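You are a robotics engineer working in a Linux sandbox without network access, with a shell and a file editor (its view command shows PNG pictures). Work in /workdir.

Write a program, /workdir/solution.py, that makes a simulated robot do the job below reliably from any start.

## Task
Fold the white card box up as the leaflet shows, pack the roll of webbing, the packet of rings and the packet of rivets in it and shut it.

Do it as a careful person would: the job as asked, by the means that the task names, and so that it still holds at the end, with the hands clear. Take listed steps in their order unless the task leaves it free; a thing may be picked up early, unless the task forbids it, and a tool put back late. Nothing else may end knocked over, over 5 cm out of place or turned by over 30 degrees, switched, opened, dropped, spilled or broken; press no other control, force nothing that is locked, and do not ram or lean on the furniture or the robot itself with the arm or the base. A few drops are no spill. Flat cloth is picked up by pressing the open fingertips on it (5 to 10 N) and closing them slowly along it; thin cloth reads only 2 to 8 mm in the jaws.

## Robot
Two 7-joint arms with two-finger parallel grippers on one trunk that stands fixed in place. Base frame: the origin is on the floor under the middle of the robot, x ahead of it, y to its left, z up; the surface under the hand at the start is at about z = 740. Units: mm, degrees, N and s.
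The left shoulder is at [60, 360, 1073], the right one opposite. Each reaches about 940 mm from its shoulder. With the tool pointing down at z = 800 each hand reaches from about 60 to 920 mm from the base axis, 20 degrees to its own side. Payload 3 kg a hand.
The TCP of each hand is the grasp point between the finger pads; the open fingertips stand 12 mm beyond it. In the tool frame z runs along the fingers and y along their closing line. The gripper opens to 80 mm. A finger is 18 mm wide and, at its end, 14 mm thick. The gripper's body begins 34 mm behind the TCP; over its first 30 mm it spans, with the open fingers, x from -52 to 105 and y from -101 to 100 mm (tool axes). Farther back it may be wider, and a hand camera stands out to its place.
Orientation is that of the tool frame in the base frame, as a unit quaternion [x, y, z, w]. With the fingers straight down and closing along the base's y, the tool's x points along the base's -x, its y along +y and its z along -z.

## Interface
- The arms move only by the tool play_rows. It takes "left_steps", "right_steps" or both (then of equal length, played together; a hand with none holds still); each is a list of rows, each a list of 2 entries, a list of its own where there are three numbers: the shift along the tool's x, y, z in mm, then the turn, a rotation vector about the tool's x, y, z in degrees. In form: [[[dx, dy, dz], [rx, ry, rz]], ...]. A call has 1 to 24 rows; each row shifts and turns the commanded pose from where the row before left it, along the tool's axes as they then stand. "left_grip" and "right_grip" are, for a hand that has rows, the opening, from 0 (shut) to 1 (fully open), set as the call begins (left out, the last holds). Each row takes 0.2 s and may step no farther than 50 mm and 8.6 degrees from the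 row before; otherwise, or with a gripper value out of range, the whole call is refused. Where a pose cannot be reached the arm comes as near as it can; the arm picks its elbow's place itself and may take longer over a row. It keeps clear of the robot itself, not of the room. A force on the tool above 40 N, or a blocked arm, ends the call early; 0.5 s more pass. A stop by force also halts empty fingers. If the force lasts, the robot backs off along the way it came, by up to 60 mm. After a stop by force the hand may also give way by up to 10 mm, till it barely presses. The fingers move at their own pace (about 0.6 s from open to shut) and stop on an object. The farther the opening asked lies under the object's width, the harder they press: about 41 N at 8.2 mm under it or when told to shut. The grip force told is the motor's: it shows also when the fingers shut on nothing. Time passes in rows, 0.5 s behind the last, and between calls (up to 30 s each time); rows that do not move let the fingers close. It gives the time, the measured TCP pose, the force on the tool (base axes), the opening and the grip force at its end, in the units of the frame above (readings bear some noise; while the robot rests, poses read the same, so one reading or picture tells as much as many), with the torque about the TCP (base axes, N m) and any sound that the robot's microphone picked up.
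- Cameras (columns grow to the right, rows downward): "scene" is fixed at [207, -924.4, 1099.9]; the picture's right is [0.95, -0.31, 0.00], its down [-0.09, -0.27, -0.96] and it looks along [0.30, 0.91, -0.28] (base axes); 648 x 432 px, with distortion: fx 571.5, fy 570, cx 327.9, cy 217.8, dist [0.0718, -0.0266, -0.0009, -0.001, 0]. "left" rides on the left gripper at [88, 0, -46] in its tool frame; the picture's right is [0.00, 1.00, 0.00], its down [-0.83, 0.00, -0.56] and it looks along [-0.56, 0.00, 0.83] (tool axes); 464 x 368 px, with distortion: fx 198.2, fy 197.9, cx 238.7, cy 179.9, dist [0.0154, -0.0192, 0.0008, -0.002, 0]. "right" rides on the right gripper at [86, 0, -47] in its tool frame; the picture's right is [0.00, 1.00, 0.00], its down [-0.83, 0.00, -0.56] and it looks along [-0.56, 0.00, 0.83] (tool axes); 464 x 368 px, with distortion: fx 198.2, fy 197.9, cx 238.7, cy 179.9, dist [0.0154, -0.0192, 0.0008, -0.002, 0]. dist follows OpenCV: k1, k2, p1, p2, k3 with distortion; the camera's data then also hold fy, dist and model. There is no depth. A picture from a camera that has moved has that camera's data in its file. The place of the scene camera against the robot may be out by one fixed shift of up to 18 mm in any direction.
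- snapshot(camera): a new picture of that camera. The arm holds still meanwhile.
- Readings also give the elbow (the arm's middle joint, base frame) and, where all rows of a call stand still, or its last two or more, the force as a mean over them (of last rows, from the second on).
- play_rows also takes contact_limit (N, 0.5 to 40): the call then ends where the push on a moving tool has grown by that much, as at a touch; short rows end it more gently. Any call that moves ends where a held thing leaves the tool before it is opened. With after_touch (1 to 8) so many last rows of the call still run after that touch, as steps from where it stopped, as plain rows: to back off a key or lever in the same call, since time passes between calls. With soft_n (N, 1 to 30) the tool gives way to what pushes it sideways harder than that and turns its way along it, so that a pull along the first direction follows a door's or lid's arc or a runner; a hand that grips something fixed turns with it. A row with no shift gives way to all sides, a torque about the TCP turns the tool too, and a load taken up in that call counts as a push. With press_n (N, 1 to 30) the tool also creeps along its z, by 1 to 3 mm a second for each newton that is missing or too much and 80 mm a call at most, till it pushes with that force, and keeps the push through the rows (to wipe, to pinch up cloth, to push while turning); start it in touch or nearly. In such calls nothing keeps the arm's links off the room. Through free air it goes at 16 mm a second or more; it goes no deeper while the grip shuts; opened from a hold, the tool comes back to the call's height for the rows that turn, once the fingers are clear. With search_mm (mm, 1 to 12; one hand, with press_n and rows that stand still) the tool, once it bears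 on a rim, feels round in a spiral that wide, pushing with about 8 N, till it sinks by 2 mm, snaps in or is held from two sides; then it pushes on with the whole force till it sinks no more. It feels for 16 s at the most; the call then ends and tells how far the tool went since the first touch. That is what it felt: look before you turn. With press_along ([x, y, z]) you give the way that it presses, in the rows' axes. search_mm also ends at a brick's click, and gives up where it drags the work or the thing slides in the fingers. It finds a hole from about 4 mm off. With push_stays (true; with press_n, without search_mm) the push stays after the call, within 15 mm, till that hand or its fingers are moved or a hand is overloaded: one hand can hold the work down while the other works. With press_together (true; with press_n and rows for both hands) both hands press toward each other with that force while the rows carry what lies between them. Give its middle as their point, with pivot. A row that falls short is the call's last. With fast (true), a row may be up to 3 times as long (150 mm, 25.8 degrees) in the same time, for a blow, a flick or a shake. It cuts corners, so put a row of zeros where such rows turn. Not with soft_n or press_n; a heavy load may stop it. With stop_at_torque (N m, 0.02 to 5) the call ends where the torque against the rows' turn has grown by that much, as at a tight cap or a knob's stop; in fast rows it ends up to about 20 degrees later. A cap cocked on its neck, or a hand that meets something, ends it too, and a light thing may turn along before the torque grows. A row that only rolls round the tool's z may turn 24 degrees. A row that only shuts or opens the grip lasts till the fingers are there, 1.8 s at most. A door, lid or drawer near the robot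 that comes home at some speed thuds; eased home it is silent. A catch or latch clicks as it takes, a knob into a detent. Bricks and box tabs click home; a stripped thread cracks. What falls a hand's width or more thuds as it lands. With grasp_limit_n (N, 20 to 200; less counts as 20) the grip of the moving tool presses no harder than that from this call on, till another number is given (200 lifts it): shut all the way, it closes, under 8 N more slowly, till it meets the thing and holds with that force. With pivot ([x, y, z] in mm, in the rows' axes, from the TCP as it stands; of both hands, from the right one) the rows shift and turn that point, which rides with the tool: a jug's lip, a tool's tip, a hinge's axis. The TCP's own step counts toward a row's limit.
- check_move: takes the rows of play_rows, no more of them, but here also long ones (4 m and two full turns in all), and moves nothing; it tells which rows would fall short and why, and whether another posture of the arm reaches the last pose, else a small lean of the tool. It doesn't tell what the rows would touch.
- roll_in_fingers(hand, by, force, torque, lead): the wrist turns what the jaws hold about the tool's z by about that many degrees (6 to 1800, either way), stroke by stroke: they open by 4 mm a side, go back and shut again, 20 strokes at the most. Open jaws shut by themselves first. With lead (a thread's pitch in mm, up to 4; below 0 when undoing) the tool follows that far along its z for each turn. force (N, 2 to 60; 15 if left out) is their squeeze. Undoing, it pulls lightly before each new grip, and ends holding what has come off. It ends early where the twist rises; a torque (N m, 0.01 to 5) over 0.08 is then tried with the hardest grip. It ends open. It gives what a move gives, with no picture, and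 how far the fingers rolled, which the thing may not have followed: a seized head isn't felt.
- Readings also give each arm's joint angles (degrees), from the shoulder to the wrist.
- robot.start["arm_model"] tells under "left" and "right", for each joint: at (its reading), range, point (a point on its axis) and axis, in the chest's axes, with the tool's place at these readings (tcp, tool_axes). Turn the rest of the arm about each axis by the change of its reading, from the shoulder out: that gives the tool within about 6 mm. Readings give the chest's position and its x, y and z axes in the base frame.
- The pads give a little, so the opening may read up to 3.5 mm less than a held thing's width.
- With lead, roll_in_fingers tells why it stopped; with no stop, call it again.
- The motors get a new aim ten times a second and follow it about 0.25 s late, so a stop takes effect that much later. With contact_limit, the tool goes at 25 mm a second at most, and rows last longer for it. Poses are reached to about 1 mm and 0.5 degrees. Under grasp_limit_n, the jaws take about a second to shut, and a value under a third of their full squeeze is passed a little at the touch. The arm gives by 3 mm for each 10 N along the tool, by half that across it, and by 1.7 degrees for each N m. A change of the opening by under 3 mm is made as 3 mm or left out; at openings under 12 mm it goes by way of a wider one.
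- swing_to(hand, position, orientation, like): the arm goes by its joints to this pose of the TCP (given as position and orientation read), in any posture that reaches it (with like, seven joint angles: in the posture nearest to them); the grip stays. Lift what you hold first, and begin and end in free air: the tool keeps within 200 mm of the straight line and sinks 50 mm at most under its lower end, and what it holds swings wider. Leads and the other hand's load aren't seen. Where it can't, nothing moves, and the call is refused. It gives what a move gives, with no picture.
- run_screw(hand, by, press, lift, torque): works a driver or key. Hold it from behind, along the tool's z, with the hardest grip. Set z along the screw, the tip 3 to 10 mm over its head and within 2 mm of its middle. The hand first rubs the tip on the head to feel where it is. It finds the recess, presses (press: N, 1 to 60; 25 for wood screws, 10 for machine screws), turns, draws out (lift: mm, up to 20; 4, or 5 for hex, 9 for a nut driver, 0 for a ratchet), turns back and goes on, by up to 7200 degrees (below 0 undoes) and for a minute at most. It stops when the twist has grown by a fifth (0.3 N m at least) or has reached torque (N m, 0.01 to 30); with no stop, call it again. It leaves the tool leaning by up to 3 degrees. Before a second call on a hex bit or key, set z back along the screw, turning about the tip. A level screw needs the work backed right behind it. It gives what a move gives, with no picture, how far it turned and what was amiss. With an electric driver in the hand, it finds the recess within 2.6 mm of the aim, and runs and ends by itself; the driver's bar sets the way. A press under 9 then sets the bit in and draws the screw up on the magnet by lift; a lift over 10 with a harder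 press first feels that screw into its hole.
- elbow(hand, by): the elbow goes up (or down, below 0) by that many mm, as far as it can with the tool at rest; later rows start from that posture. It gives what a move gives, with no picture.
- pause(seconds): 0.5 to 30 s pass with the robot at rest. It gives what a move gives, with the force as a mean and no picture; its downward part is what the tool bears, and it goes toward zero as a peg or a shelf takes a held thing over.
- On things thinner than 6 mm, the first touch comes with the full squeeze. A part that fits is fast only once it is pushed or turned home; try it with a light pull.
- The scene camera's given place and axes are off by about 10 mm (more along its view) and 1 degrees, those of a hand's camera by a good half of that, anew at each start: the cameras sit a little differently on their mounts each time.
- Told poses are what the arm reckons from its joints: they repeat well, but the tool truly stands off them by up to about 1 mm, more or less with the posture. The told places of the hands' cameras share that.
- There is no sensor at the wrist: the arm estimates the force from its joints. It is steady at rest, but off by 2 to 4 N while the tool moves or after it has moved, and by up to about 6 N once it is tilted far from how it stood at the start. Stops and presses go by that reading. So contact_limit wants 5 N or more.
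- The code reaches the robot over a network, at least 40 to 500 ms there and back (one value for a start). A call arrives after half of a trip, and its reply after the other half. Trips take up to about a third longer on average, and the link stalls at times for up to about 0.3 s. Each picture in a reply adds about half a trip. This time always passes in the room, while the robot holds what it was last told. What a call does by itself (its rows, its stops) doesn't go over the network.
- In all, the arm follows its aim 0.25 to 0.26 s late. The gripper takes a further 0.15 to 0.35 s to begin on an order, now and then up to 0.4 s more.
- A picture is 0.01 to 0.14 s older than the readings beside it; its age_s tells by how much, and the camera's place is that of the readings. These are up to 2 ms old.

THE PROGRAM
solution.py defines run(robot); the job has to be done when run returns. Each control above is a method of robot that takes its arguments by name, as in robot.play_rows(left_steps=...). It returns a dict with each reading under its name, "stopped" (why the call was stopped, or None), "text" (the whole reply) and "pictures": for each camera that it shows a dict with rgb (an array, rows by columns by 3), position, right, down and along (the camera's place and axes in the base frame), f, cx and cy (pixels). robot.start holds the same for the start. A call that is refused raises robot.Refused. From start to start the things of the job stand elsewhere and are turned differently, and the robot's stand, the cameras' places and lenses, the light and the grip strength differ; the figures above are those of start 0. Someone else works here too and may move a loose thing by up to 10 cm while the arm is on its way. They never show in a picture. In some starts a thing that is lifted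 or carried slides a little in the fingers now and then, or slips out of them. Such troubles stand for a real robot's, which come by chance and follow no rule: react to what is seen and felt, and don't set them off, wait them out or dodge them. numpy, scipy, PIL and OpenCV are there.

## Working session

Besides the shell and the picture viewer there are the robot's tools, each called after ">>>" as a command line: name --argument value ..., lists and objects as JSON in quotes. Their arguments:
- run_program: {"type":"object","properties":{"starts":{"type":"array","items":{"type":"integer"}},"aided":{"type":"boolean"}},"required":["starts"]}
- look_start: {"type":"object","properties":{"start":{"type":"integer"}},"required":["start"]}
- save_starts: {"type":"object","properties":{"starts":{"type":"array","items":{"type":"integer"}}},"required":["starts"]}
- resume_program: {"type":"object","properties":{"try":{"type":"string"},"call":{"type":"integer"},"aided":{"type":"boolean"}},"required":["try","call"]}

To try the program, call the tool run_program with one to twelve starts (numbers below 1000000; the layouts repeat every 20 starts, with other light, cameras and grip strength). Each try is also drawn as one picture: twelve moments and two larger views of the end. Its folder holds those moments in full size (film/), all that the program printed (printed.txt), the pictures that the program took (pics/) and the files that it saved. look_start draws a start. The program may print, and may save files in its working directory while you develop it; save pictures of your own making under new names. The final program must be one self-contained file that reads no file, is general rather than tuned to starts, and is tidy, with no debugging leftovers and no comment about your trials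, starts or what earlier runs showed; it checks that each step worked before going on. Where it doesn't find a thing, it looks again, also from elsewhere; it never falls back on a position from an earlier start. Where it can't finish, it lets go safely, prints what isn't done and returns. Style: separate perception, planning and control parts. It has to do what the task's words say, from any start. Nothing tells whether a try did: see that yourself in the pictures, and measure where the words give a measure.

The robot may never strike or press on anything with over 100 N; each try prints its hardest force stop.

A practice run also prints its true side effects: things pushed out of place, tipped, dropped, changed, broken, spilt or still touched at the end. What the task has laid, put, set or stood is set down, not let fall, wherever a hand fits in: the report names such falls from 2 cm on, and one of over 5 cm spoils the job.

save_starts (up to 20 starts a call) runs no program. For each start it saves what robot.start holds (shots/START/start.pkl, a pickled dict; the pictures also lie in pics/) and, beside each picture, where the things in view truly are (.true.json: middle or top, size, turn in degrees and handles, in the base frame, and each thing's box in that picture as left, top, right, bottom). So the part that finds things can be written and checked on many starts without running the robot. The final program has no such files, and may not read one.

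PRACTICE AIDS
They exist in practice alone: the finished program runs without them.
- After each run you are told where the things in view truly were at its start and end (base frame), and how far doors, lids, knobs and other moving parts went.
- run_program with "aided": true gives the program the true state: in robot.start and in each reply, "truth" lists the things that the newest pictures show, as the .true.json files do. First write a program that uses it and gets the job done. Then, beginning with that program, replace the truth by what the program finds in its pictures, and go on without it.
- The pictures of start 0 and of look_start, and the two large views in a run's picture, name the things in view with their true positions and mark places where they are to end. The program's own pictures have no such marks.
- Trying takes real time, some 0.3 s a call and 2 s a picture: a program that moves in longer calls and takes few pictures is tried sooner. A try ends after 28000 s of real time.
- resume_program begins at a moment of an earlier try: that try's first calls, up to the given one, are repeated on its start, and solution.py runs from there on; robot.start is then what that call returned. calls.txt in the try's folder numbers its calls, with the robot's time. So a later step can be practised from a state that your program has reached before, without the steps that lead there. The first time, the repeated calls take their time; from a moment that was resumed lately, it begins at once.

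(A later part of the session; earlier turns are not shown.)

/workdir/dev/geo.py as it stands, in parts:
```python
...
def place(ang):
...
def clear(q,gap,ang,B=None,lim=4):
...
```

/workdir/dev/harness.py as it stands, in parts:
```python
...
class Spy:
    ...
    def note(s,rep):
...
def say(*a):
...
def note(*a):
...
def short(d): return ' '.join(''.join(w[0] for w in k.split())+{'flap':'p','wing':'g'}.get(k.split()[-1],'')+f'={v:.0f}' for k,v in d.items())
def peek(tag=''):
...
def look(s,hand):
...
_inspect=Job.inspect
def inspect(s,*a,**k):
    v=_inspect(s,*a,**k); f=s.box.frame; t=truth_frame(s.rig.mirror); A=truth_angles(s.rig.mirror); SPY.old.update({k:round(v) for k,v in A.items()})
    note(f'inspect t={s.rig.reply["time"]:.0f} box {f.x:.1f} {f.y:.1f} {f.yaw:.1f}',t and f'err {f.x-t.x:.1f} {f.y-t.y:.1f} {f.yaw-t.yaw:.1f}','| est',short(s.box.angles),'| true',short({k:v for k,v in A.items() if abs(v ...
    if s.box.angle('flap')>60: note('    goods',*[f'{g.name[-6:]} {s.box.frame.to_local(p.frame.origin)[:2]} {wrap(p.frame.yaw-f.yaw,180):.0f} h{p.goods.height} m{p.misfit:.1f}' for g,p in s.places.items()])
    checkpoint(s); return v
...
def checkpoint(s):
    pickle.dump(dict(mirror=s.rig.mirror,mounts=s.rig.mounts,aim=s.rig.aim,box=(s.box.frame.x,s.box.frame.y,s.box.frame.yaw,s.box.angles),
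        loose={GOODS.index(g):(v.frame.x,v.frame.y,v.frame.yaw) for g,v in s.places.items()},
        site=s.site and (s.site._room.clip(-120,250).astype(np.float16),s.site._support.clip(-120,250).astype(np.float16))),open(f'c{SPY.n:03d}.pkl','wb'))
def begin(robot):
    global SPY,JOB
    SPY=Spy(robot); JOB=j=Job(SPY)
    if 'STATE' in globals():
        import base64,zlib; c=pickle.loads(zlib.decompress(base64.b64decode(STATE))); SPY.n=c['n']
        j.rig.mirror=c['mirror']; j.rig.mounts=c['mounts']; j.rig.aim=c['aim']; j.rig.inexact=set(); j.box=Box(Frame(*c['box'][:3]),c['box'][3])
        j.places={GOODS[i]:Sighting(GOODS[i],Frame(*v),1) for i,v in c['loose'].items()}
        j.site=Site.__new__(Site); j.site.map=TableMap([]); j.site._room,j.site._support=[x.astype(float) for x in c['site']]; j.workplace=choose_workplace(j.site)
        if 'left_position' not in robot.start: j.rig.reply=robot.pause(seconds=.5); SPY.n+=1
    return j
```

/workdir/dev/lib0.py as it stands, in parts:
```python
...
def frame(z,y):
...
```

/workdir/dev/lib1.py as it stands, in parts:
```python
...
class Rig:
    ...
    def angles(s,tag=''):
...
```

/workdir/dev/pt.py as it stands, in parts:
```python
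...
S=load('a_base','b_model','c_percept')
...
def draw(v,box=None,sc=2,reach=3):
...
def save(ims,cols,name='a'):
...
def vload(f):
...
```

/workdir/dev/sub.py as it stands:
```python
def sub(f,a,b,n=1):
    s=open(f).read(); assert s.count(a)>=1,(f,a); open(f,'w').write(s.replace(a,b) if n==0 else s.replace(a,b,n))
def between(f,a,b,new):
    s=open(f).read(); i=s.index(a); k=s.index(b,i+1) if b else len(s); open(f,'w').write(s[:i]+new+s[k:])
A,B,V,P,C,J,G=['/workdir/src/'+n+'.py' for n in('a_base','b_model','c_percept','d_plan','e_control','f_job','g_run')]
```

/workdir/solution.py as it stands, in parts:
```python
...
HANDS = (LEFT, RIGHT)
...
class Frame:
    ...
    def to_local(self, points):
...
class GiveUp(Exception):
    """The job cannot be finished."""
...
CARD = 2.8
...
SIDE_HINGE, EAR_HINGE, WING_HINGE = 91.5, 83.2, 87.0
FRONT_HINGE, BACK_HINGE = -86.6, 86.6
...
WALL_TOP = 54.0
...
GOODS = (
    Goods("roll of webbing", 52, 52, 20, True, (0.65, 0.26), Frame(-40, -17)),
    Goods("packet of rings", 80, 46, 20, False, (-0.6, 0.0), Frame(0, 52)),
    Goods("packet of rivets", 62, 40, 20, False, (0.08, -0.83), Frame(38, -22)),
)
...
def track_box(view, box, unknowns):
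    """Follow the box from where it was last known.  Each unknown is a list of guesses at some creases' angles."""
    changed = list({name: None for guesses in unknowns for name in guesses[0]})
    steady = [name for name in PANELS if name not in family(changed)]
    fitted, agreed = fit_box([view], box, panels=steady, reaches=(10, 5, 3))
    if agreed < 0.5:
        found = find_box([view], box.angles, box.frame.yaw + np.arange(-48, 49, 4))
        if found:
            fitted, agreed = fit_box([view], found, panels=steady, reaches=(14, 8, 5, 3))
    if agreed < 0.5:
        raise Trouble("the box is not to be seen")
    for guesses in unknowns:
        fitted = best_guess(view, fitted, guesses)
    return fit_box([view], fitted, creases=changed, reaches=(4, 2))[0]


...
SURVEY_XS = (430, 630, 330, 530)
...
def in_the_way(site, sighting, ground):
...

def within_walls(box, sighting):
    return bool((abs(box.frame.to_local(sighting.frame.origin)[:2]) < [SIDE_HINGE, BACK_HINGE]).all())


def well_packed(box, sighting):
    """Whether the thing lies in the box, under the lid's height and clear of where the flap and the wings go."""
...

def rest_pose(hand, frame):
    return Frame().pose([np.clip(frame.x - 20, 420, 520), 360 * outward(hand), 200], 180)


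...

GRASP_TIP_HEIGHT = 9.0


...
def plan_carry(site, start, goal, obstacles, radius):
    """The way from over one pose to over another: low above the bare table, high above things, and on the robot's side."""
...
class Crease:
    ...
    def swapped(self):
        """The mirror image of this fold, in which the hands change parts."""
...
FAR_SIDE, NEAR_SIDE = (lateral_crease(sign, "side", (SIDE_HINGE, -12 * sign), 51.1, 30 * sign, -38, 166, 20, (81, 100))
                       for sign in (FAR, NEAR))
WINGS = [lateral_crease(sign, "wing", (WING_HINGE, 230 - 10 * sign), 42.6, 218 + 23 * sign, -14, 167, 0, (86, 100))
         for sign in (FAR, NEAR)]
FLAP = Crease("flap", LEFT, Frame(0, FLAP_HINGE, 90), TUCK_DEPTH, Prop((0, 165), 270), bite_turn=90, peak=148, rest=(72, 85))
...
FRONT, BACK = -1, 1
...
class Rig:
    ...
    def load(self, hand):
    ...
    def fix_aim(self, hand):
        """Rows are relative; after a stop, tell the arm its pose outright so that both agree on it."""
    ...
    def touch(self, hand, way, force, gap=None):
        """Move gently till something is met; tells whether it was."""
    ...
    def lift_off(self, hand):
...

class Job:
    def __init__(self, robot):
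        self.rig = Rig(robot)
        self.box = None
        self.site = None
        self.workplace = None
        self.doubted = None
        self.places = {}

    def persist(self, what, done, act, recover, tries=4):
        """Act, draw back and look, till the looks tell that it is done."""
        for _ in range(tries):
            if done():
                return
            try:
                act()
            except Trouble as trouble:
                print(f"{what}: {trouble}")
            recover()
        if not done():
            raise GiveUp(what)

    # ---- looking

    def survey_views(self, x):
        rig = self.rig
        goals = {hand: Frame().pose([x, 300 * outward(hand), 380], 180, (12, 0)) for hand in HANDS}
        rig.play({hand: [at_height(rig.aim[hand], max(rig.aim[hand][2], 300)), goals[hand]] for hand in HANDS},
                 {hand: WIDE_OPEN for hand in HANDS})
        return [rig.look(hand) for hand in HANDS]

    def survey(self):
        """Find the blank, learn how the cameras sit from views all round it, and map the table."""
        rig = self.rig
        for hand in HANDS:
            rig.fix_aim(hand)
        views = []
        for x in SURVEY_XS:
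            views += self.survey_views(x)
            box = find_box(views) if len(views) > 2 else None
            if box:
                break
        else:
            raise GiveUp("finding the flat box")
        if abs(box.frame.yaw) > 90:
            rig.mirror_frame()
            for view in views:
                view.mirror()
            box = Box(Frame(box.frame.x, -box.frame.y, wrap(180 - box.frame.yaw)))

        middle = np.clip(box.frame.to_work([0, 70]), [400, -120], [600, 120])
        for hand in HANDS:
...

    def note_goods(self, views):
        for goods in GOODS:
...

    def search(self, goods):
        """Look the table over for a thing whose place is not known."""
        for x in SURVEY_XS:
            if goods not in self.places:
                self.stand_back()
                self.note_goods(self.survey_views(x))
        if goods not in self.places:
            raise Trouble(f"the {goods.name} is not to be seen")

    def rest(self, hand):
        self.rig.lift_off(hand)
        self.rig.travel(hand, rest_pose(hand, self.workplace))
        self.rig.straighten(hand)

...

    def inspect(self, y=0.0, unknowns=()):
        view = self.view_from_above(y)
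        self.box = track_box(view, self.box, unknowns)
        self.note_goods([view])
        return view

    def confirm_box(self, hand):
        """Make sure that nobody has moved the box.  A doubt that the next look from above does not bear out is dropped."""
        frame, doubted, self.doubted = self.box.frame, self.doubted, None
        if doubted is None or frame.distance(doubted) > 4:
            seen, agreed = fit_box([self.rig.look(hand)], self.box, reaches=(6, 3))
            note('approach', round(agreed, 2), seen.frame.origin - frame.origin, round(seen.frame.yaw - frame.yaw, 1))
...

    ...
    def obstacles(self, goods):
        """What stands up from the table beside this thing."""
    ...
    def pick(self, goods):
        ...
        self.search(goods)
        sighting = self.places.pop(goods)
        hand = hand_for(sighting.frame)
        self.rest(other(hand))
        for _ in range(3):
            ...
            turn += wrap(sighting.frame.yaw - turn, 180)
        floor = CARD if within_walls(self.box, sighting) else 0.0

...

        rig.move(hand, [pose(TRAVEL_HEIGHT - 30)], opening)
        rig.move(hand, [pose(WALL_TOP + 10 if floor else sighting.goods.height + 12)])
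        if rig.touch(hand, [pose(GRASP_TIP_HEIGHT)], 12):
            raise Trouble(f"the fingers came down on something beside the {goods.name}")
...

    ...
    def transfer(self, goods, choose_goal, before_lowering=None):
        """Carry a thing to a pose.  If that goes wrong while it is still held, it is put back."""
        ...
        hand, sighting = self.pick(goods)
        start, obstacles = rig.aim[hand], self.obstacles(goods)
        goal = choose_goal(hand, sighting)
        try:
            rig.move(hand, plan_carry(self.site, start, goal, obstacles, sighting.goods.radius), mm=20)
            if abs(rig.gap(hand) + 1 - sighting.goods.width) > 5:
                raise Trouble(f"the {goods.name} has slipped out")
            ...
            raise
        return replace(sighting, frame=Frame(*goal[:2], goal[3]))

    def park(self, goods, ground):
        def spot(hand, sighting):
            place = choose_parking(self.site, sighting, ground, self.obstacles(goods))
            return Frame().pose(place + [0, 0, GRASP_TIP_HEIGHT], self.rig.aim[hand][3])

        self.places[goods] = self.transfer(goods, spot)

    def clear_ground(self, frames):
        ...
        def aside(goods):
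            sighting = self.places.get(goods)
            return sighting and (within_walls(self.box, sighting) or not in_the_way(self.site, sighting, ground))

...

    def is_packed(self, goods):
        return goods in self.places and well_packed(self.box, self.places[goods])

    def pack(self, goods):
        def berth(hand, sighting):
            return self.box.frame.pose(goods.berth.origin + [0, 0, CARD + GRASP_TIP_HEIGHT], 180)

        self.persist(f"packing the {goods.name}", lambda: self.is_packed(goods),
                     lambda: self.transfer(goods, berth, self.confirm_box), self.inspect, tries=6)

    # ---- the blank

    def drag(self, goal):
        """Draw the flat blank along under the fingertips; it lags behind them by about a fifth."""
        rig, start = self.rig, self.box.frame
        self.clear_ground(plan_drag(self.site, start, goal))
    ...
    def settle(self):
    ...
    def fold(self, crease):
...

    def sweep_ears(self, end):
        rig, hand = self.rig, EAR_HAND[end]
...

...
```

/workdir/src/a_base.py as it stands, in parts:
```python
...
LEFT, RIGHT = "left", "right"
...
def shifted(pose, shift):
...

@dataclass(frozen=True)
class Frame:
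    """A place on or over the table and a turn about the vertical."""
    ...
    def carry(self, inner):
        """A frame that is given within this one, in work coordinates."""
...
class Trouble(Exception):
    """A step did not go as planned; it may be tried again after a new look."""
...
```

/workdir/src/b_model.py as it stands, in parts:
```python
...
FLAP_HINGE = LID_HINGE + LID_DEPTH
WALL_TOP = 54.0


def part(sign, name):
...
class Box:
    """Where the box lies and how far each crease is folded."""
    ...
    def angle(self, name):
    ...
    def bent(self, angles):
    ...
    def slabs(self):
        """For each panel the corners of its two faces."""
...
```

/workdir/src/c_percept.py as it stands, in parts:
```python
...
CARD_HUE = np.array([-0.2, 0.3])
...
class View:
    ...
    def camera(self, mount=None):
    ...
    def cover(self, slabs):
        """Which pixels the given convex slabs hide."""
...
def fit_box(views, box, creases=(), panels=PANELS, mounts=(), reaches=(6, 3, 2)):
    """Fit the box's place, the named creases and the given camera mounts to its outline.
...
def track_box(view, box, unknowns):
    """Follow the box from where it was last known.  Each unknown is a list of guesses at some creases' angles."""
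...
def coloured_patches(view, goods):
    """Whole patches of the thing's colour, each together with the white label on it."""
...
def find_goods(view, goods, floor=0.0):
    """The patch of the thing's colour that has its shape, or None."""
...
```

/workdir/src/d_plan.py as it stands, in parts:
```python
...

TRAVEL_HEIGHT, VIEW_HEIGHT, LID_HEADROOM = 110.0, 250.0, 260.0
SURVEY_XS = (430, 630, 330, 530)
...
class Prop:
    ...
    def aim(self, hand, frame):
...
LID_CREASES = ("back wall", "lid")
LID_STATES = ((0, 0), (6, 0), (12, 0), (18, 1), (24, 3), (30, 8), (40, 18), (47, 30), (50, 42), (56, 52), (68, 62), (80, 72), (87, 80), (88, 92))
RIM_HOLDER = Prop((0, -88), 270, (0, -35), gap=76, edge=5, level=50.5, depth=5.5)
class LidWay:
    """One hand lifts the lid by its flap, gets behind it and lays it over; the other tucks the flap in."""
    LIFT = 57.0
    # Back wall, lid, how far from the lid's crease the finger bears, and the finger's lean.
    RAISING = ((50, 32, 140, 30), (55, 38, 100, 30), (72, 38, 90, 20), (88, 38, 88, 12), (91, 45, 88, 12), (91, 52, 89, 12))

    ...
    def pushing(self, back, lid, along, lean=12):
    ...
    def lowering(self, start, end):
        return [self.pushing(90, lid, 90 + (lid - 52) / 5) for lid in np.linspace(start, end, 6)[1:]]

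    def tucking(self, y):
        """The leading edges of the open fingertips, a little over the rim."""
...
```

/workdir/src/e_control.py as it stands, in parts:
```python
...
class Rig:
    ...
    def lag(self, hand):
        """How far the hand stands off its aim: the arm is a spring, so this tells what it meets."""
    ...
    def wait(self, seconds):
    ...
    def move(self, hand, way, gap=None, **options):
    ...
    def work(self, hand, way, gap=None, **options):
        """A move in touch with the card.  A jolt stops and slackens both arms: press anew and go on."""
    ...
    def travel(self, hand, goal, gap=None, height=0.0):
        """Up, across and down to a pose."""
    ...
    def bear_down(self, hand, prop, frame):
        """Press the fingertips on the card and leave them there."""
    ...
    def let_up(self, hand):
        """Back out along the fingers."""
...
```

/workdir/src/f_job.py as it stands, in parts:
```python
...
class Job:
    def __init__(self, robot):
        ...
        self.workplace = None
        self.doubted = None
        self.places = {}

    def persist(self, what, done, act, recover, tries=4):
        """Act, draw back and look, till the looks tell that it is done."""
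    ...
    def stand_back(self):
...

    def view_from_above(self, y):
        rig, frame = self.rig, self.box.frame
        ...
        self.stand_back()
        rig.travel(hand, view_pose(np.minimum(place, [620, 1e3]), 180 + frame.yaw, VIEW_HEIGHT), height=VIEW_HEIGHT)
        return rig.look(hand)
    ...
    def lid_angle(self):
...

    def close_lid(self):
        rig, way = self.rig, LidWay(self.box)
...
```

View /workdir/view/a.png

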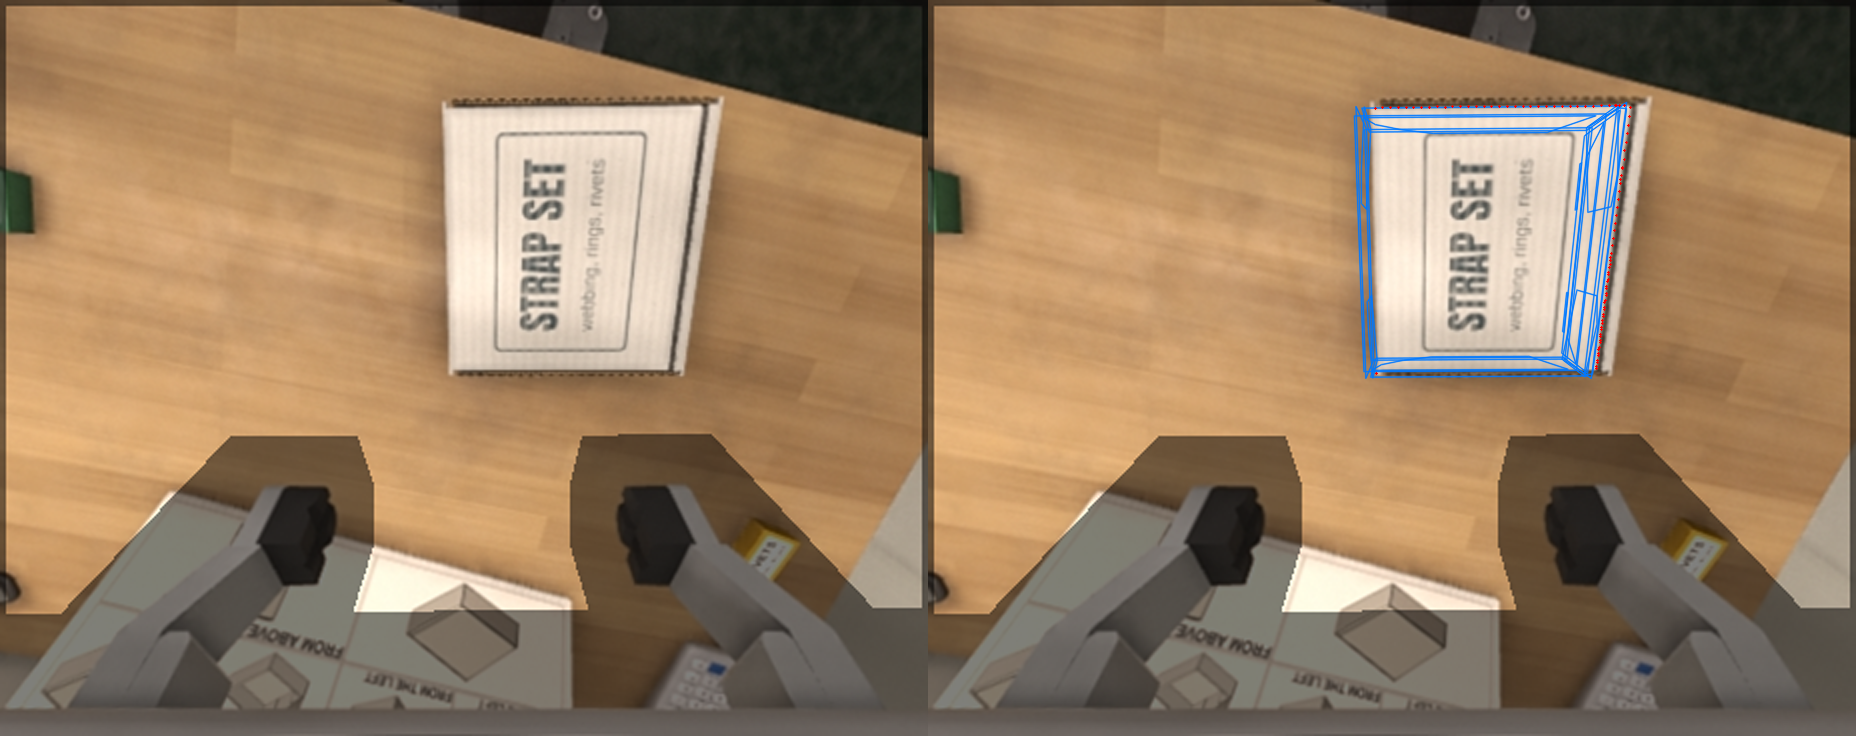

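View /workdir/runs/072_start4/film.png

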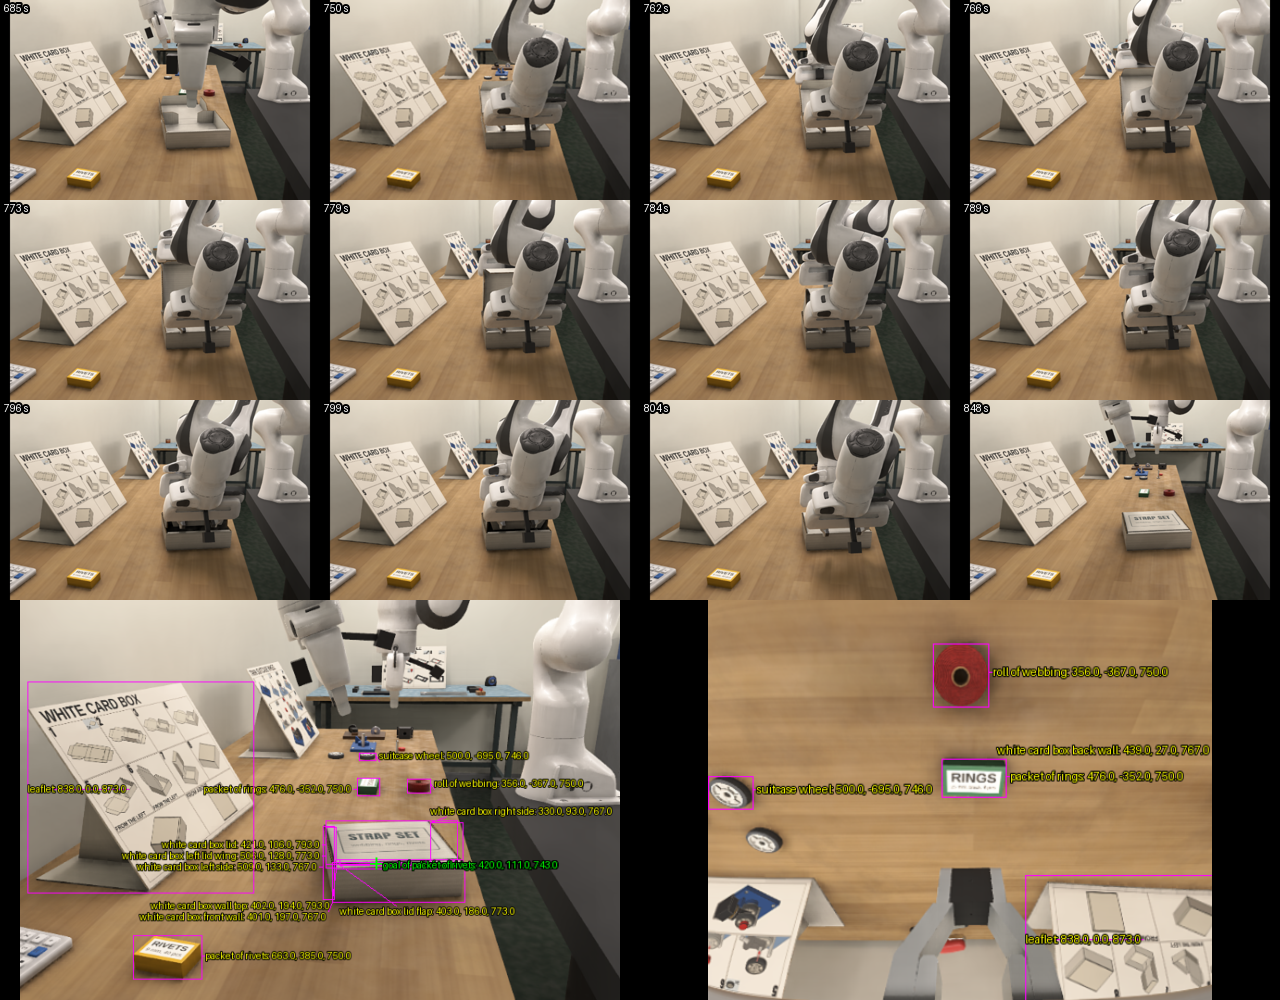

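```bash
cd /workdir/dev && cat > /tmp/a.py <<'E'
import sys; sys.path.insert(0,'/workdir/dev')
from pt import *
import cv2,pickle
v=vload('/workdir/runs/072_start4/v321.pkl'); b0=v.box
for st in ((88,92),(87,80),(80,72)):
  b=b0.bent(dict(zip(('back wall','lid'),st)))
  for dy in (6,0,-6,-12,-18):
    t=time.time(); f,a=S.fit_box([v],S.Box(b.frame.carry(S.Frame(0,dy)),b.angles),creases=['back wall','lid'],reaches=(4,2))
    print(st,dy,np.round([f.frame.x,f.frame.y,f.frame.yaw,f.angle('back wall'),f.angle('lid')],1),round(a,2),round(((v.card-.5)*v.usable*v.cover(f.slabs().values())).sum()),round(time.time()-t,2))
E
python3 /tmp/a.py
```

```text
(88, 92) 6 [ 426.4 -102.6  -12.6   88.    92. ] 0.52 6251 0.08
(88, 92) 0 [ 426.4 -102.7  -12.6   88.    92. ] 0.52 6252 0.07
(88, 92) -6 [ 423.7 -114.5  -12.6   88.4   92.2] 0.77 7063 0.08
(88, 92) -12 [ 423.7 -114.5  -12.6   88.4   92.2] 0.77 7063 0.08
(88, 92) -18 [ 422.3 -121.   -12.7   88.    92. ] 0.15 6570 0.1
(87, 80) 6 [ 420.8 -101.4  -12.5   96.    79.6] 0.53 6300 0.08
(87, 80) 0 [ 419.5 -107.8  -12.5   94.6   80. ] 0.45 6719 0.09
(87, 80) -6 [ 418.4 -110.3  -12.6   91.7   78.9] 0.67 6837 0.09
(87, 80) -12 [ 418.  -113.2  -12.5   88.4   85.9] 0.78 6914 0.1
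(87, 80) -18 [ 417.4 -117.2  -12.1   87.    79.9] 0.18 6338 0.09
(80, 72) 6 [ 419.5 -107.7  -12.5   88.    75.4] 0.47 6358 0.09
(80, 72) 0 [ 419.2 -108.4  -12.5   88.5   75.6] 0.36 6437 0.09
(80, 72) -6 [ 421.9 -110.2  -12.5   80.    72. ] 0.0 5122 0.01
(80, 72) -12 [ 418.7 -110.7  -12.5   91.3   79.3] 0.63 6858 0.09
(80, 72) -18 [ 419.  -109.6  -12.5   92.5   72. ] 0.42 6352 0.09
```

```bash
cd /workdir/dev && python3 - <<'E'
from sub import *
sub(P,"self.pushing(90, lid, 90 + (lid - 52) / 5)","self.pushing(90, lid, 89)")
sub(P,"(88, 38, 88, 12), (91, 45, 88, 12), (91, 52, 89, 12))","(88, 38, 89, 12), (91, 45, 89, 12), (91, 52, 89, 12))")
sub(P,", (87, 80), (88, 92))",", (87, 82))")
sub(B,"WALL_TOP = 54.0\n","WALL_TOP = 54.0\nSHUT = {\"back wall\": 88.0, \"lid\": 92.0, \"flap\": 88.0}\n")
sub(V,'''@dataclass(frozen=True)
class Sighting''','''def fit_shut(view, box):
    """The box as it lies, if the view shows it with its lid down; shutting may have pushed it forward."""
    shut = box.bent(SHUT)
    fitted, agreed = max((fit_box([view], replace(shut, frame=shut.frame.carry(Frame(0, shift))), reaches=(4, 2))
                          for shift in range(-20, 6, 5)), key=lambda fit: fit[1])
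    note('fit_shut', agreed)
    return fitted if agreed > 0.6 else None


@dataclass(frozen=True)
class Sighting''')
sub(J,"def view_from_above(self, y):","def view_from_above(self, y, height=VIEW_HEIGHT):")
sub(J,"180 + frame.yaw, VIEW_HEIGHT), height=VIEW_HEIGHT)","180 + frame.yaw, height), height=height)")
between(J,"    def close_lid",None,'''    def lay_lid_over(self, way):
        """One hand holds the box by its rim while the other brings the lid over; then it steers the flap in."""
        rig = self.rig
        rig.bear_down(RIGHT, RIM_HOLDER, self.box.frame)
        raising = way.raising()
        rig.travel(LEFT, raising[0], 0, LID_HEADROOM)
        rig.work(LEFT, raising[1:], mm=7)
        peek('raised')
        rig.work(RIGHT, [rig.let_up(RIGHT), way.tucking(-108)], mm=8)
        rig.work(LEFT, way.lowering(52, 72))
        peek('72')
        rig.work(RIGHT, [way.tucking(-71.5)], mm=4)
        peek('pushed')
        rig.work(LEFT, way.lowering(72, 78.5))
        peek('tucked')
        rig.move(RIGHT, [way.tucking(-125)], mm=10)

    def close_lid(self):
        rig, way = self.rig, LidWay(self.box)
        self.stand_back()
        try:
            if self.lid_angle() < 165:
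                self.lay_lid_over(way)
            else:
                rig.travel(LEFT, way.pushing(90, 78.5, 89), 0)
            for pose in way.lowering(78.5, 93):
                rig.work(LEFT, [pose])
                if rig.lag(LEFT)[2] > 5:
                    raise Trouble("something keeps the lid from going down")
            peek('down')
            rig.wait(20)
            rig.move(LEFT, [shifted(rig.aim[LEFT], [0, 0, 30])], mm=4)
        finally:
            rig.headroom = LID_HEADROOM

    def inspect_lid(self):
        """A lid that looks shut from high up is looked at again from close by."""
        view = self.view_from_above(60)
        shut = fit_shut(view, self.box)
        shut = shut and fit_shut(self.view_from_above(0, CLOSE_VIEW_HEIGHT), shut)
        self.box = shut or track_box(view, self.box, [[dict(zip(LID_CREASES, angles)) for angles in LID_STATES]])
        self.is_shut = shut is not None
        peek('lid seen')

    def shut(self):
        self.persist("lifting the lid", lambda: LidWay(self.box).slope > 8, self.lift_lid, self.inspect_lid)
        self.persist("shutting the lid", lambda: self.is_shut, self.close_lid, self.inspect_lid)
''')
sub(J,"        self.doubted = None\n","        self.doubted = None\n        self.is_shut = False\n")
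sub(P,"TRAVEL_HEIGHT, VIEW_HEIGHT, LID_HEADROOM = 110.0, 250.0, 260.0","TRAVEL_HEIGHT, LID_HEADROOM = 110.0, 260.0\nVIEW_HEIGHT, CLOSE_VIEW_HEIGHT = 250.0, 140.0")
E
cat > /tmp/a.py <<'E'
import sys; sys.path.insert(0,'/workdir/dev')
from pt import *
import cv2
ims=[]
n=np.array([-.3,-.2]); n/=np.linalg.norm(n)
for f in ('v296','v342','v303'):
    v=vload(f'/workdir/runs/068_start4/{f}.pkl')
    g=v.hue@n
    ims.append(draw(v)[100:500,250:850]); ims.append(cv2.resize(cv2.applyColorMap((np.clip(g/0.5,0,1)*255).astype(np.uint8),cv2.COLORMAP_JET)[...,::-1],None,fx=2,fy=2,interpolation=0)[100:500,250:850])
save(ims,2)
E
python3 /tmp/a.py
```

```text
(no output)
```

View /workdir/view/a.png

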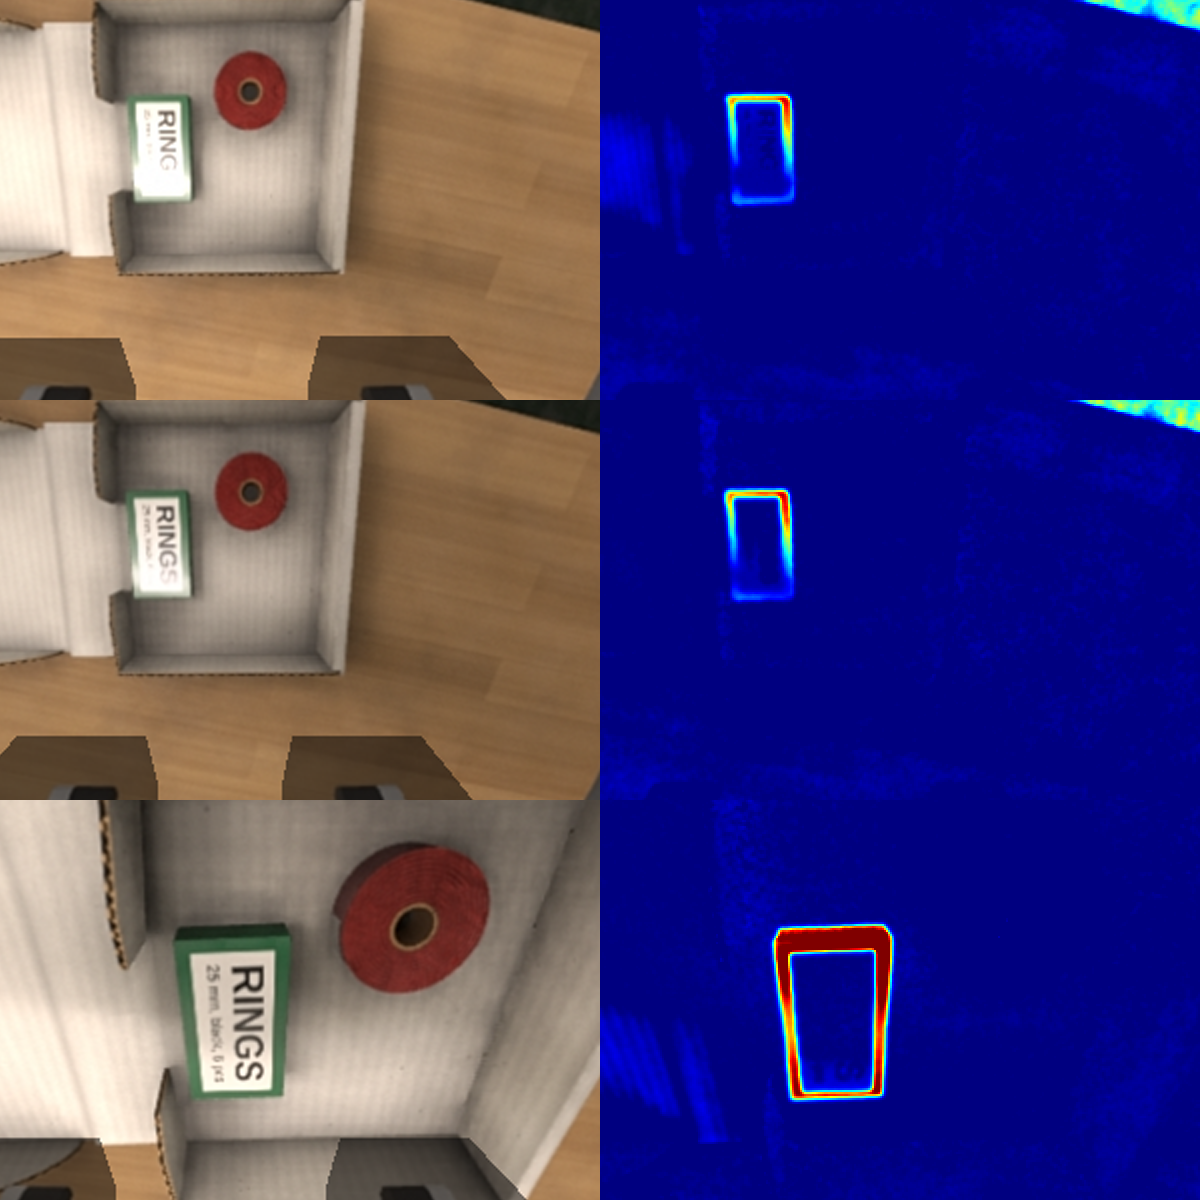

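```bash
cd /workdir/dev && python3 - <<'E'
from sub import *
between(V,"def coloured_patches","def find_goods",'''def coloured_patches(view, goods):
    """Whole patches of the thing's colour: with the white label on them, and with what glare has washed out."""
    hue = np.array(goods.hue)
    strength = view.hue @ hue / (hue @ hue)
    off_hue = np.linalg.norm(view.hue - strength[..., None] * hue, axis=2)
    greenish = hue[0] < 0
    lit = view.light > (-1.0 if greenish else -1.8)
    colour = lit & (strength > (0.55 if greenish else 0.3)) & (off_hue < 0.3)
    across = CARD_HUE[::-1] * [1, -1]
    masks = [colour, colour | (lit & (view.hue @ across / (hue @ across) > 0.15))]
    if not goods.round:
        _, labels, stats, _ = cv2.connectedComponentsWithStats((view.card > 0.45).astype(np.uint8), connectivity=4)
        label_size = 1.4 * goods.length * view.focus[0] / (view.camera()[0][2] - goods.height)
        masks[0] = colour | (stats[:, 2:4].max(axis=1) < label_size)[labels]
    border = cv2.dilate((~view.usable).astype(np.uint8), np.ones((3, 3), np.uint8)) > 0
    for mask in masks:
        mask = cv2.morphologyEx((mask & view.usable).astype(np.uint8), cv2.MORPH_CLOSE, np.ones((5, 5), np.uint8))
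        _, labels, stats, _ = cv2.connectedComponentsWithStats(mask)
        for label in np.flatnonzero((stats[:, 4] > 60) & (stats[:, 4] < 25000)):
            patch = labels == label
            if (patch & border).sum() <= 3 and colour[patch].mean() > 0.06:
                yield patch


''')
E
python3 t5.py; cat > /tmp/a.py <<'E'
import sys,glob; sys.path.insert(0,'/workdir/dev')
from pt import *
for f in sorted(glob.glob('/workdir/runs/068_start4/v*.pkl')):
    v=vload(f); t=time.time(); o=[]
    for g in S.GOODS:
        s=S.find_goods(v,g); T=v.d['truth'].get(g.name)
        o.append((T and 'T') if not s else (np.round([s.frame.x-T['centre'][0],s.frame.y+T['centre'][1],s.misfit,s.goods.height],1).tolist() if T else 'ghost'))
    print(f[-8:],round(v.d['pose'][2]),o,round(time.time()-t,1))
E
python3 /tmp/a.py; grep -n -i "left the tool" /workdir/runs/068_start4/printed.txt
```

```text
43 [[ 6.64  0.87]
 [13.32  1.22]
 [19.59  1.42]] [(0, 'left', 'packet of rivets', 18, np.float64(1.0), 20), (17, 'right', 'roll of webbing', 20, np.float64(1.0), 20)]
v258.pkl 122 [[-0.2, -1.1, 0.4, 20.0], 'T', 'T'] 0.1
v265.pkl 39 ['T', 'T', 'T'] 0.0
v273.pkl 261 [[0.6, -2.4, 0.4, 20.0], 'T', 'T'] 0.1
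v276.pkl 122 ['T', [-0.3, 0.2, 0.3, 20.0], 'T'] 0.1
v283.pkl 89 [[0.3, -4.1, 0.8, 20.0], 'T', 'T'] 0.1
v296.pkl 261 [[0.7, -2.3, 0.4, 20.0], [0.7, -0.5, 0.7, 20.0], 'T'] 0.2
v299.pkl 392 [[0.3, -6.3, 2.5, 20.0], [2.0, -5.0, 2.7, 20.0], 'T'] 0.2
v300.pkl 392 [[1.3, 0.9, 0.6, 20.0], [2.1, 3.3, 1.4, 20.0], [3.0, -1.3, 1.2, 20.0]] 0.2
v303.pkl 122 [[1.6, -4.5, 0.8, 20.0], [2.4, -1.6, 0.5, 20.0], 'T'] 0.2
v317.pkl 262 [[0.6, -2.5, 0.5, 20.0], [1.2, -1.3, 0.7, 20.0], [2.9, -2.7, 1.1, 20.0]] 0.2
v320.pkl 392 [[0.6, -6.6, 2.4, 20.0], [2.0, -5.5, 2.5, 20.0], 'T'] 0.2
v321.pkl 392 [[1.4, 0.6, 0.6, 20.0], [2.9, 2.1, 1.3, 20.0], [3.9, -1.8, 1.1, 20.0]] 0.2
v324.pkl 122 [[1.4, -4.4, 0.8, 20.0], [2.8, -2.2, 0.4, 20.0], 'T'] 0.2
v330.pkl 90 [[1.3, -3.8, 0.8, 20.0], 'T', 'T'] 0.1
v342.pkl 261 [[0.6, -1.3, 0.5, 20.0], 'T', 'T'] 0.2
v345.pkl 392 [[-0.0, -5.3, 2.4, 20.0], [2.3, -5.3, 3.3, 20.0], 'T'] 0.2
v346.pkl 392 [[1.3, 1.3, 0.5, 20.0], [1.7, 2.5, 1.3, 20.0], [3.2, -1.5, 0.9, 20.0]] 0.2
v349.pkl 122 [[1.5, -3.8, 0.7, 20.0], [2.4, -2.2, 0.8, 20.0], 'T'] 0.2
v355.pkl 89 [[1.3, -4.4, 0.9, 20.0], 'T', 'T'] 0.1
v367.pkl 261 [[0.4, -1.4, 0.4, 20.0], [1.0, -0.5, 0.5, 20.0], 'T'] 0.1
v370.pkl 392 [[0.3, -4.9, 2.5, 20.0], [2.9, -4.9, 3.3, 20.0], 'T'] 0.2
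v371.pkl 392 [[1.5, 1.5, 0.6, 20.0], [3.4, 2.9, 1.5, 20.0], [3.4, -1.2, 1.2, 20.0]] 0.2
v374.pkl 122 [[1.6, -3.8, 0.8, 20.0], [3.3, -2.3, 0.6, 20.0], 'T'] 0.2
v380.pkl 90 [[1.7, -4.2, 0.8, 20.0], 'T', 'T'] 0.1
v392.pkl 262 [[0.6, -1.5, 0.4, 20.0], 'T', 'T'] 0.1
v395.pkl 392 [[0.2, -5.6, 2.4, 20.0], [2.3, -5.6, 3.2, 20.0], 'T'] 0.2
v396.pkl 392 [[1.3, 1.3, 0.6, 20.0], [2.2, 2.4, 1.4, 20.0], [2.6, -1.5, 1.1, 20.0]] 0.2
v399.pkl 122 [[1.7, -3.6, 0.8, 20.0], [2.6, -1.9, 0.5, 20.0], 'T'] 0.2
v413.pkl 261 [[0.5, -2.2, 0.5, 20.0], [0.1, -0.6, 0.4, 20.0], [2.5, -2.8, 1.0, 20.0]] 0.2
1:[308] STOP ['pack', 'transfer'] stopped in row 4 (left hand): the held thing left the tool; the commanded pose is now the measured one
2:packing the packet of rings: stopped in row 4 (left hand): the held thing left the tool; the commanded pose is now the measured one
3:[404] STOP ['pack', 'transfer'] stopped in row 6 (left hand): the held thing left the tool; the commanded pose is now the measured one
4:packing the packet of rings: stopped in row 6 (left hand): the held thing left the tool; the commanded pose is now the measured one
```

```bash
cd /workdir/dev && python3 - <<'E'
from sub import *
between(J,"    def persist","    # ---- looking",'''    def persist(self, what, done, act, recover, tries=4):
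        """Act, draw back and look, till the looks tell that it is done."""
        for _ in range(tries):
            if done():
                return
            if not succeeds(what, act) or not done():
                if not any(succeeds(what, recover) for _ in range(3)):
                    break
        if not done():
            raise GiveUp(f"no success in {what}")

''')
sub(J,'''class Job:
''','''def succeeds(what, action):
    try:
        action()
    except Trouble as trouble:
        print(f"{what}: {trouble}")
        return False
    return True


class Job:
''')
sub(J,"        self.places = {}\n","        self.places = {}\n        self.packed = set()\n")
sub(J,'''            raise GiveUp("finding the flat box")''','''            raise Trouble("the flat box is not to be seen")''')
sub(J,'''        for hand in HANDS:
            rig.fix_aim(hand)
        views = []''','''        for hand in HANDS:
            rig.fix_aim(hand)
            rig.mounts[hand][:] = 0
        views = []''')
sub(J,'''    def note_goods''','''    def find_work(self):
        self.persist("finding the flat box", lambda: self.site is not None, self.survey, lambda: None, tries=3)

    def note_goods''')
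between(J,"    def search","    def rest",'''    def search(self, goods):
        """Look into the box and over the table for a thing whose place is not known."""
        if goods not in self.places:
            self.note_goods([self.view_from_above(0, CLOSE_VIEW_HEIGHT)])
        for x in SURVEY_XS:
            if goods not in self.places:
                self.stand_back()
                self.note_goods(self.survey_views(x))
        if goods not in self.places:
            raise Trouble(f"the {goods.name} is not to be seen")

''')
between(J,"    def inspect(","    def confirm_box",'''    def inspect(self, y=0.0, unknowns=()):
        """See where the box lies and how the given creases stand; if need be from elsewhere."""
        for shift, height in ((0, VIEW_HEIGHT), (110, VIEW_HEIGHT + 70), (-110, VIEW_HEIGHT + 70)):
            view = self.view_from_above(y + shift, height)
            box = track_box(view, self.box, unknowns)
            if box:
                self.box = box
                return self.note_goods([view])
        raise Trouble("the box is not to be seen")

''')
sub(V,'''        raise Trouble("the box is not to be seen")
''','''        return None
''')
sub(V,'''"""Follow the box from where it was last known.  Each unknown is a list of guesses at some creases' angles."""''','''"""The box, followed from where it was last known, or None.  Each unknown lists guesses at some creases' angles."""''')
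between(J,"    def inspect_lid","    def shut",'''    def inspect_lid(self):
        self.inspect(60, [[dict(zip(LID_CREASES, angles)) for angles in LID_STATES]])

    def check_shut(self):
        """A lid that looks shut from high up is looked at again from close by."""
        shut = fit_shut(self.view_from_above(0), self.box)
        self.is_shut = bool(shut and fit_shut(self.view_from_above(0, CLOSE_VIEW_HEIGHT), shut))
        peek('lid seen')
        if not self.is_shut:
            self.inspect_lid()

''')
sub(J,"self.close_lid, self.inspect_lid)","self.close_lid, self.check_shut)")
# goods
sub(J,"""        sighting = self.places.pop(goods)
""","""        sighting = self.places.pop(goods)
        self.packed.discard(goods)
""")
sub(J,"""        rig.move(hand, [pose(WALL_TOP + 10 if floor else sighting.goods.height + 12)])
        if rig.touch(hand, [pose(GRASP_TIP_HEIGHT)], 12):""","""        rig.move(hand, [pose(max(WALL_TOP if floor else 0, sighting.goods.height) + 12)])
        if rig.touch(hand, [pose(grasp_height(sighting.goods))], 12):""")
sub(J,"place + [0, 0, GRASP_TIP_HEIGHT]","place + [0, 0, grasp_height(sighting.goods)]")
sub(P,'''GRASP_TIP_HEIGHT = 9.0
''','''def grasp_height(goods):
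    """How far over its underside the fingertips take a thing; the palm has to stay over its top."""
    return max(9.0, goods.height - 34)
''')
sub(J,"""        return replace(sighting, frame=Frame(*goal[:2], goal[3]))
""","""        rig.lift_off(hand)
        self.note_goods([rig.look(hand)])
""")
sub(J,"        self.places[goods] = self.transfer(goods, spot)","        self.transfer(goods, spot)")
sub(J,"""            return sighting and (within_walls(self.box, sighting) or not in_the_way(self.site, sighting, ground))""","""            return goods in self.packed or (sighting is not None and not in_the_way(self.site, sighting, ground))""")
between(J,"    def is_packed","    # ---- the blank",'''    def is_packed(self, goods):
        """It has to lie well in the box, and to have been set down there rather than lost from the fingers."""
        return goods in self.packed and goods in self.places and well_packed(self.box, self.places[goods])

    def pack(self, goods):
        def berth(hand, sighting):
            return self.box.frame.pose(goods.berth.origin + [0, 0, CARD + grasp_height(sighting.goods)], 180)

        def put_in():
            self.transfer(goods, berth, self.confirm_box)
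            self.packed.add(goods)

        self.persist(f"packing the {goods.name}", lambda: self.is_packed(goods), put_in, self.inspect, tries=8)

''')
sub(J,"""            rig.move(hand, plan_carry(self.site, start, goal, obstacles, sighting.goods.radius), mm=20)
""","""            rig.move(hand, way, mm=20)
""")
sub(J,"""        start, obstacles = rig.aim[hand], self.obstacles(goods)
        goal = choose_goal(hand, sighting)
""","""        start, goal = rig.aim[hand], choose_goal(hand, sighting)
        if within_walls(self.box, start) and within_walls(self.box, goal) and abs(goal[3] - start[3]) < 25:
            way = [shifted(pose, [0, 0, 26]) for pose in (start, goal)]
        else:
            way = plan_carry(self.site, start, goal, self.obstacles(goods), sighting.goods.radius)
""")
sub(J,"within_walls(self.box, sighting) else","within_walls(self.box, sighting.frame.origin) else")
sub(P,'''def within_walls(box, sighting):
    return bool((abs(box.frame.to_local(sighting.frame.origin)[:2]) < [SIDE_HINGE, BACK_HINGE]).all())''','''def within_walls(box, place):
    return bool((abs(box.frame.to_local(place[:2])) < [SIDE_HINGE, BACK_HINGE]).all())''')
open(G,'w').write('''

def steps(job):
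    """The job in order.  Before each fold the box is brought back to the workplace if it has left it."""
    def in_place(action, *arguments):
        return lambda: (job.settle(), action(*arguments))

    return [
        ("finding the box", job.find_work),
        ("drawing the box within reach", job.draw_in_blank),
        ("folding the near side", job.fold_first_side),
        ("folding the far side", in_place(job.fold, FAR_SIDE)),
        ("turning the front ears in", in_place(job.fold_ears, FRONT)),
        ("turning the back ears in", in_place(job.fold_ears, BACK)),
        ("locking the front wall", in_place(job.fold_front)),
        *((f"folding the {crease.name}", in_place(job.fold, crease)) for crease in (*WINGS, FLAP)),
        *((f"packing the {goods.name}", in_place(job.pack, goods)) for goods in GOODS),
        ("checking the packing", job.check_packing),
        ("shutting the lid", in_place(job.shut)),
    ]


def run(robot):
    job = Job(robot)
    plan = steps(job)
    for number, (_, action) in enumerate(plan):
        try:
            action()
        except (GiveUp, Trouble) as failure:
            print(f"Gave up: {failure}.  Not done: {', '.join(name for name, _ in plan[number:])}.")
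            break
    else:
        print("The box is folded, packed and shut.")
    job.withdraw()
''')
sub(J,'''    # ---- the blank
''','''    def check_packing(self):
        """A last look into the box before the lid hides what is in it."""
        self.places.clear()
        for goods in GOODS:
            self.search(goods)
            self.pack(goods)

    # ---- the blank
''')
sub(J,'''    def sweep_ears''','''    def fold_first_side(self):
        self.fold(NEAR_SIDE.swapped() if self.box.frame.yaw > 0 else NEAR_SIDE)

    def sweep_ears''')
sub(J,'''    def view_from_above''','''    def withdraw(self):
        """Leave with the hands clear of the work."""
        if self.workplace is not None:
            any(succeeds("drawing the hands back", self.stand_back) for _ in range(3))

    def view_from_above''')
E
cat > d1.py <<'E'
def run(robot):
    j=begin(robot); plan=steps(j)
    for name,action in plan[globals().get('FIRST',0):]:
        note('==',name); t=time.time()
        try: action()
        except (GiveUp,Trouble) as e: say('END',name,type(e).__name__,e); break
        if name.startswith('finding'): checkpoint(j); f=j.box.frame; note('found',np.array([f.x,f.y,f.yaw]),j.workplace,'mirror',j.rig.mirror)
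    else: say('DONE')
    j.withdraw()
E
cat > build.sh <<'E'
#!/bin/bash
# build.sh [driver.py [checkpoint.pkl [first step]]]
cd /workdir; cat src/[a-g]_*.py > solution.py
if [ -n "$1" ]; then cat dev/harness.py dev/dl.py >> solution.py
 if [ -n "$2" ]; then python3 - "$2" >> solution.py <<'P'
import sys,pickle,zlib,base64,re
c=pickle.load(open(sys.argv[1],'rb')); c['n']=int(re.findall(r'c(\d+)\.pkl',sys.argv[1])[0])
print('STATE=',base64.b64encode(zlib.compress(pickle.dumps(c))))
P
 fi
 [ -n "$3" ] && echo "FIRST=$3" >> solution.py
 cat dev/$1 >> solution.py
fi
python3 -m py_compile solution.py
E
python3 - <<'E'
from sub import *
H='/workdir/dev/harness.py'
sub(H,"mirror=s.rig.mirror,mounts=s.rig.mounts,aim=s.rig.aim,","mirror=s.rig.mirror,mounts=s.rig.mounts,aim=s.rig.aim,packed=[GOODS.index(g) for g in s.packed],")
sub(H,"        j.places={","        j.packed={GOODS[i] for i in c.get('packed',[])}\n        j.places={")
sub(H,"'| est',short(s.box.angles),'| true',short({k:v for k,v in A.items() if abs(v)>1.5}))","'| est',short({k:v for k,v in s.box.angles.items() if before.get(k)!=v}),'| true',short({k:v for k,v in A.items() if abs(v-old.get(k,0))>1.5}))")
sub(H,"    v=_inspect(s,*a,**k);","    before=s.box.angles; old=dict(SPY.old); v=_inspect(s,*a,**k);")
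sub(H,"if s.box.angle('flap')>60: note(","if s.packed: note(")
E
cd /workdir; bash dev/build.sh d1.py runs/067_start4/c256.pkl 10
```

```text
(no output)
```

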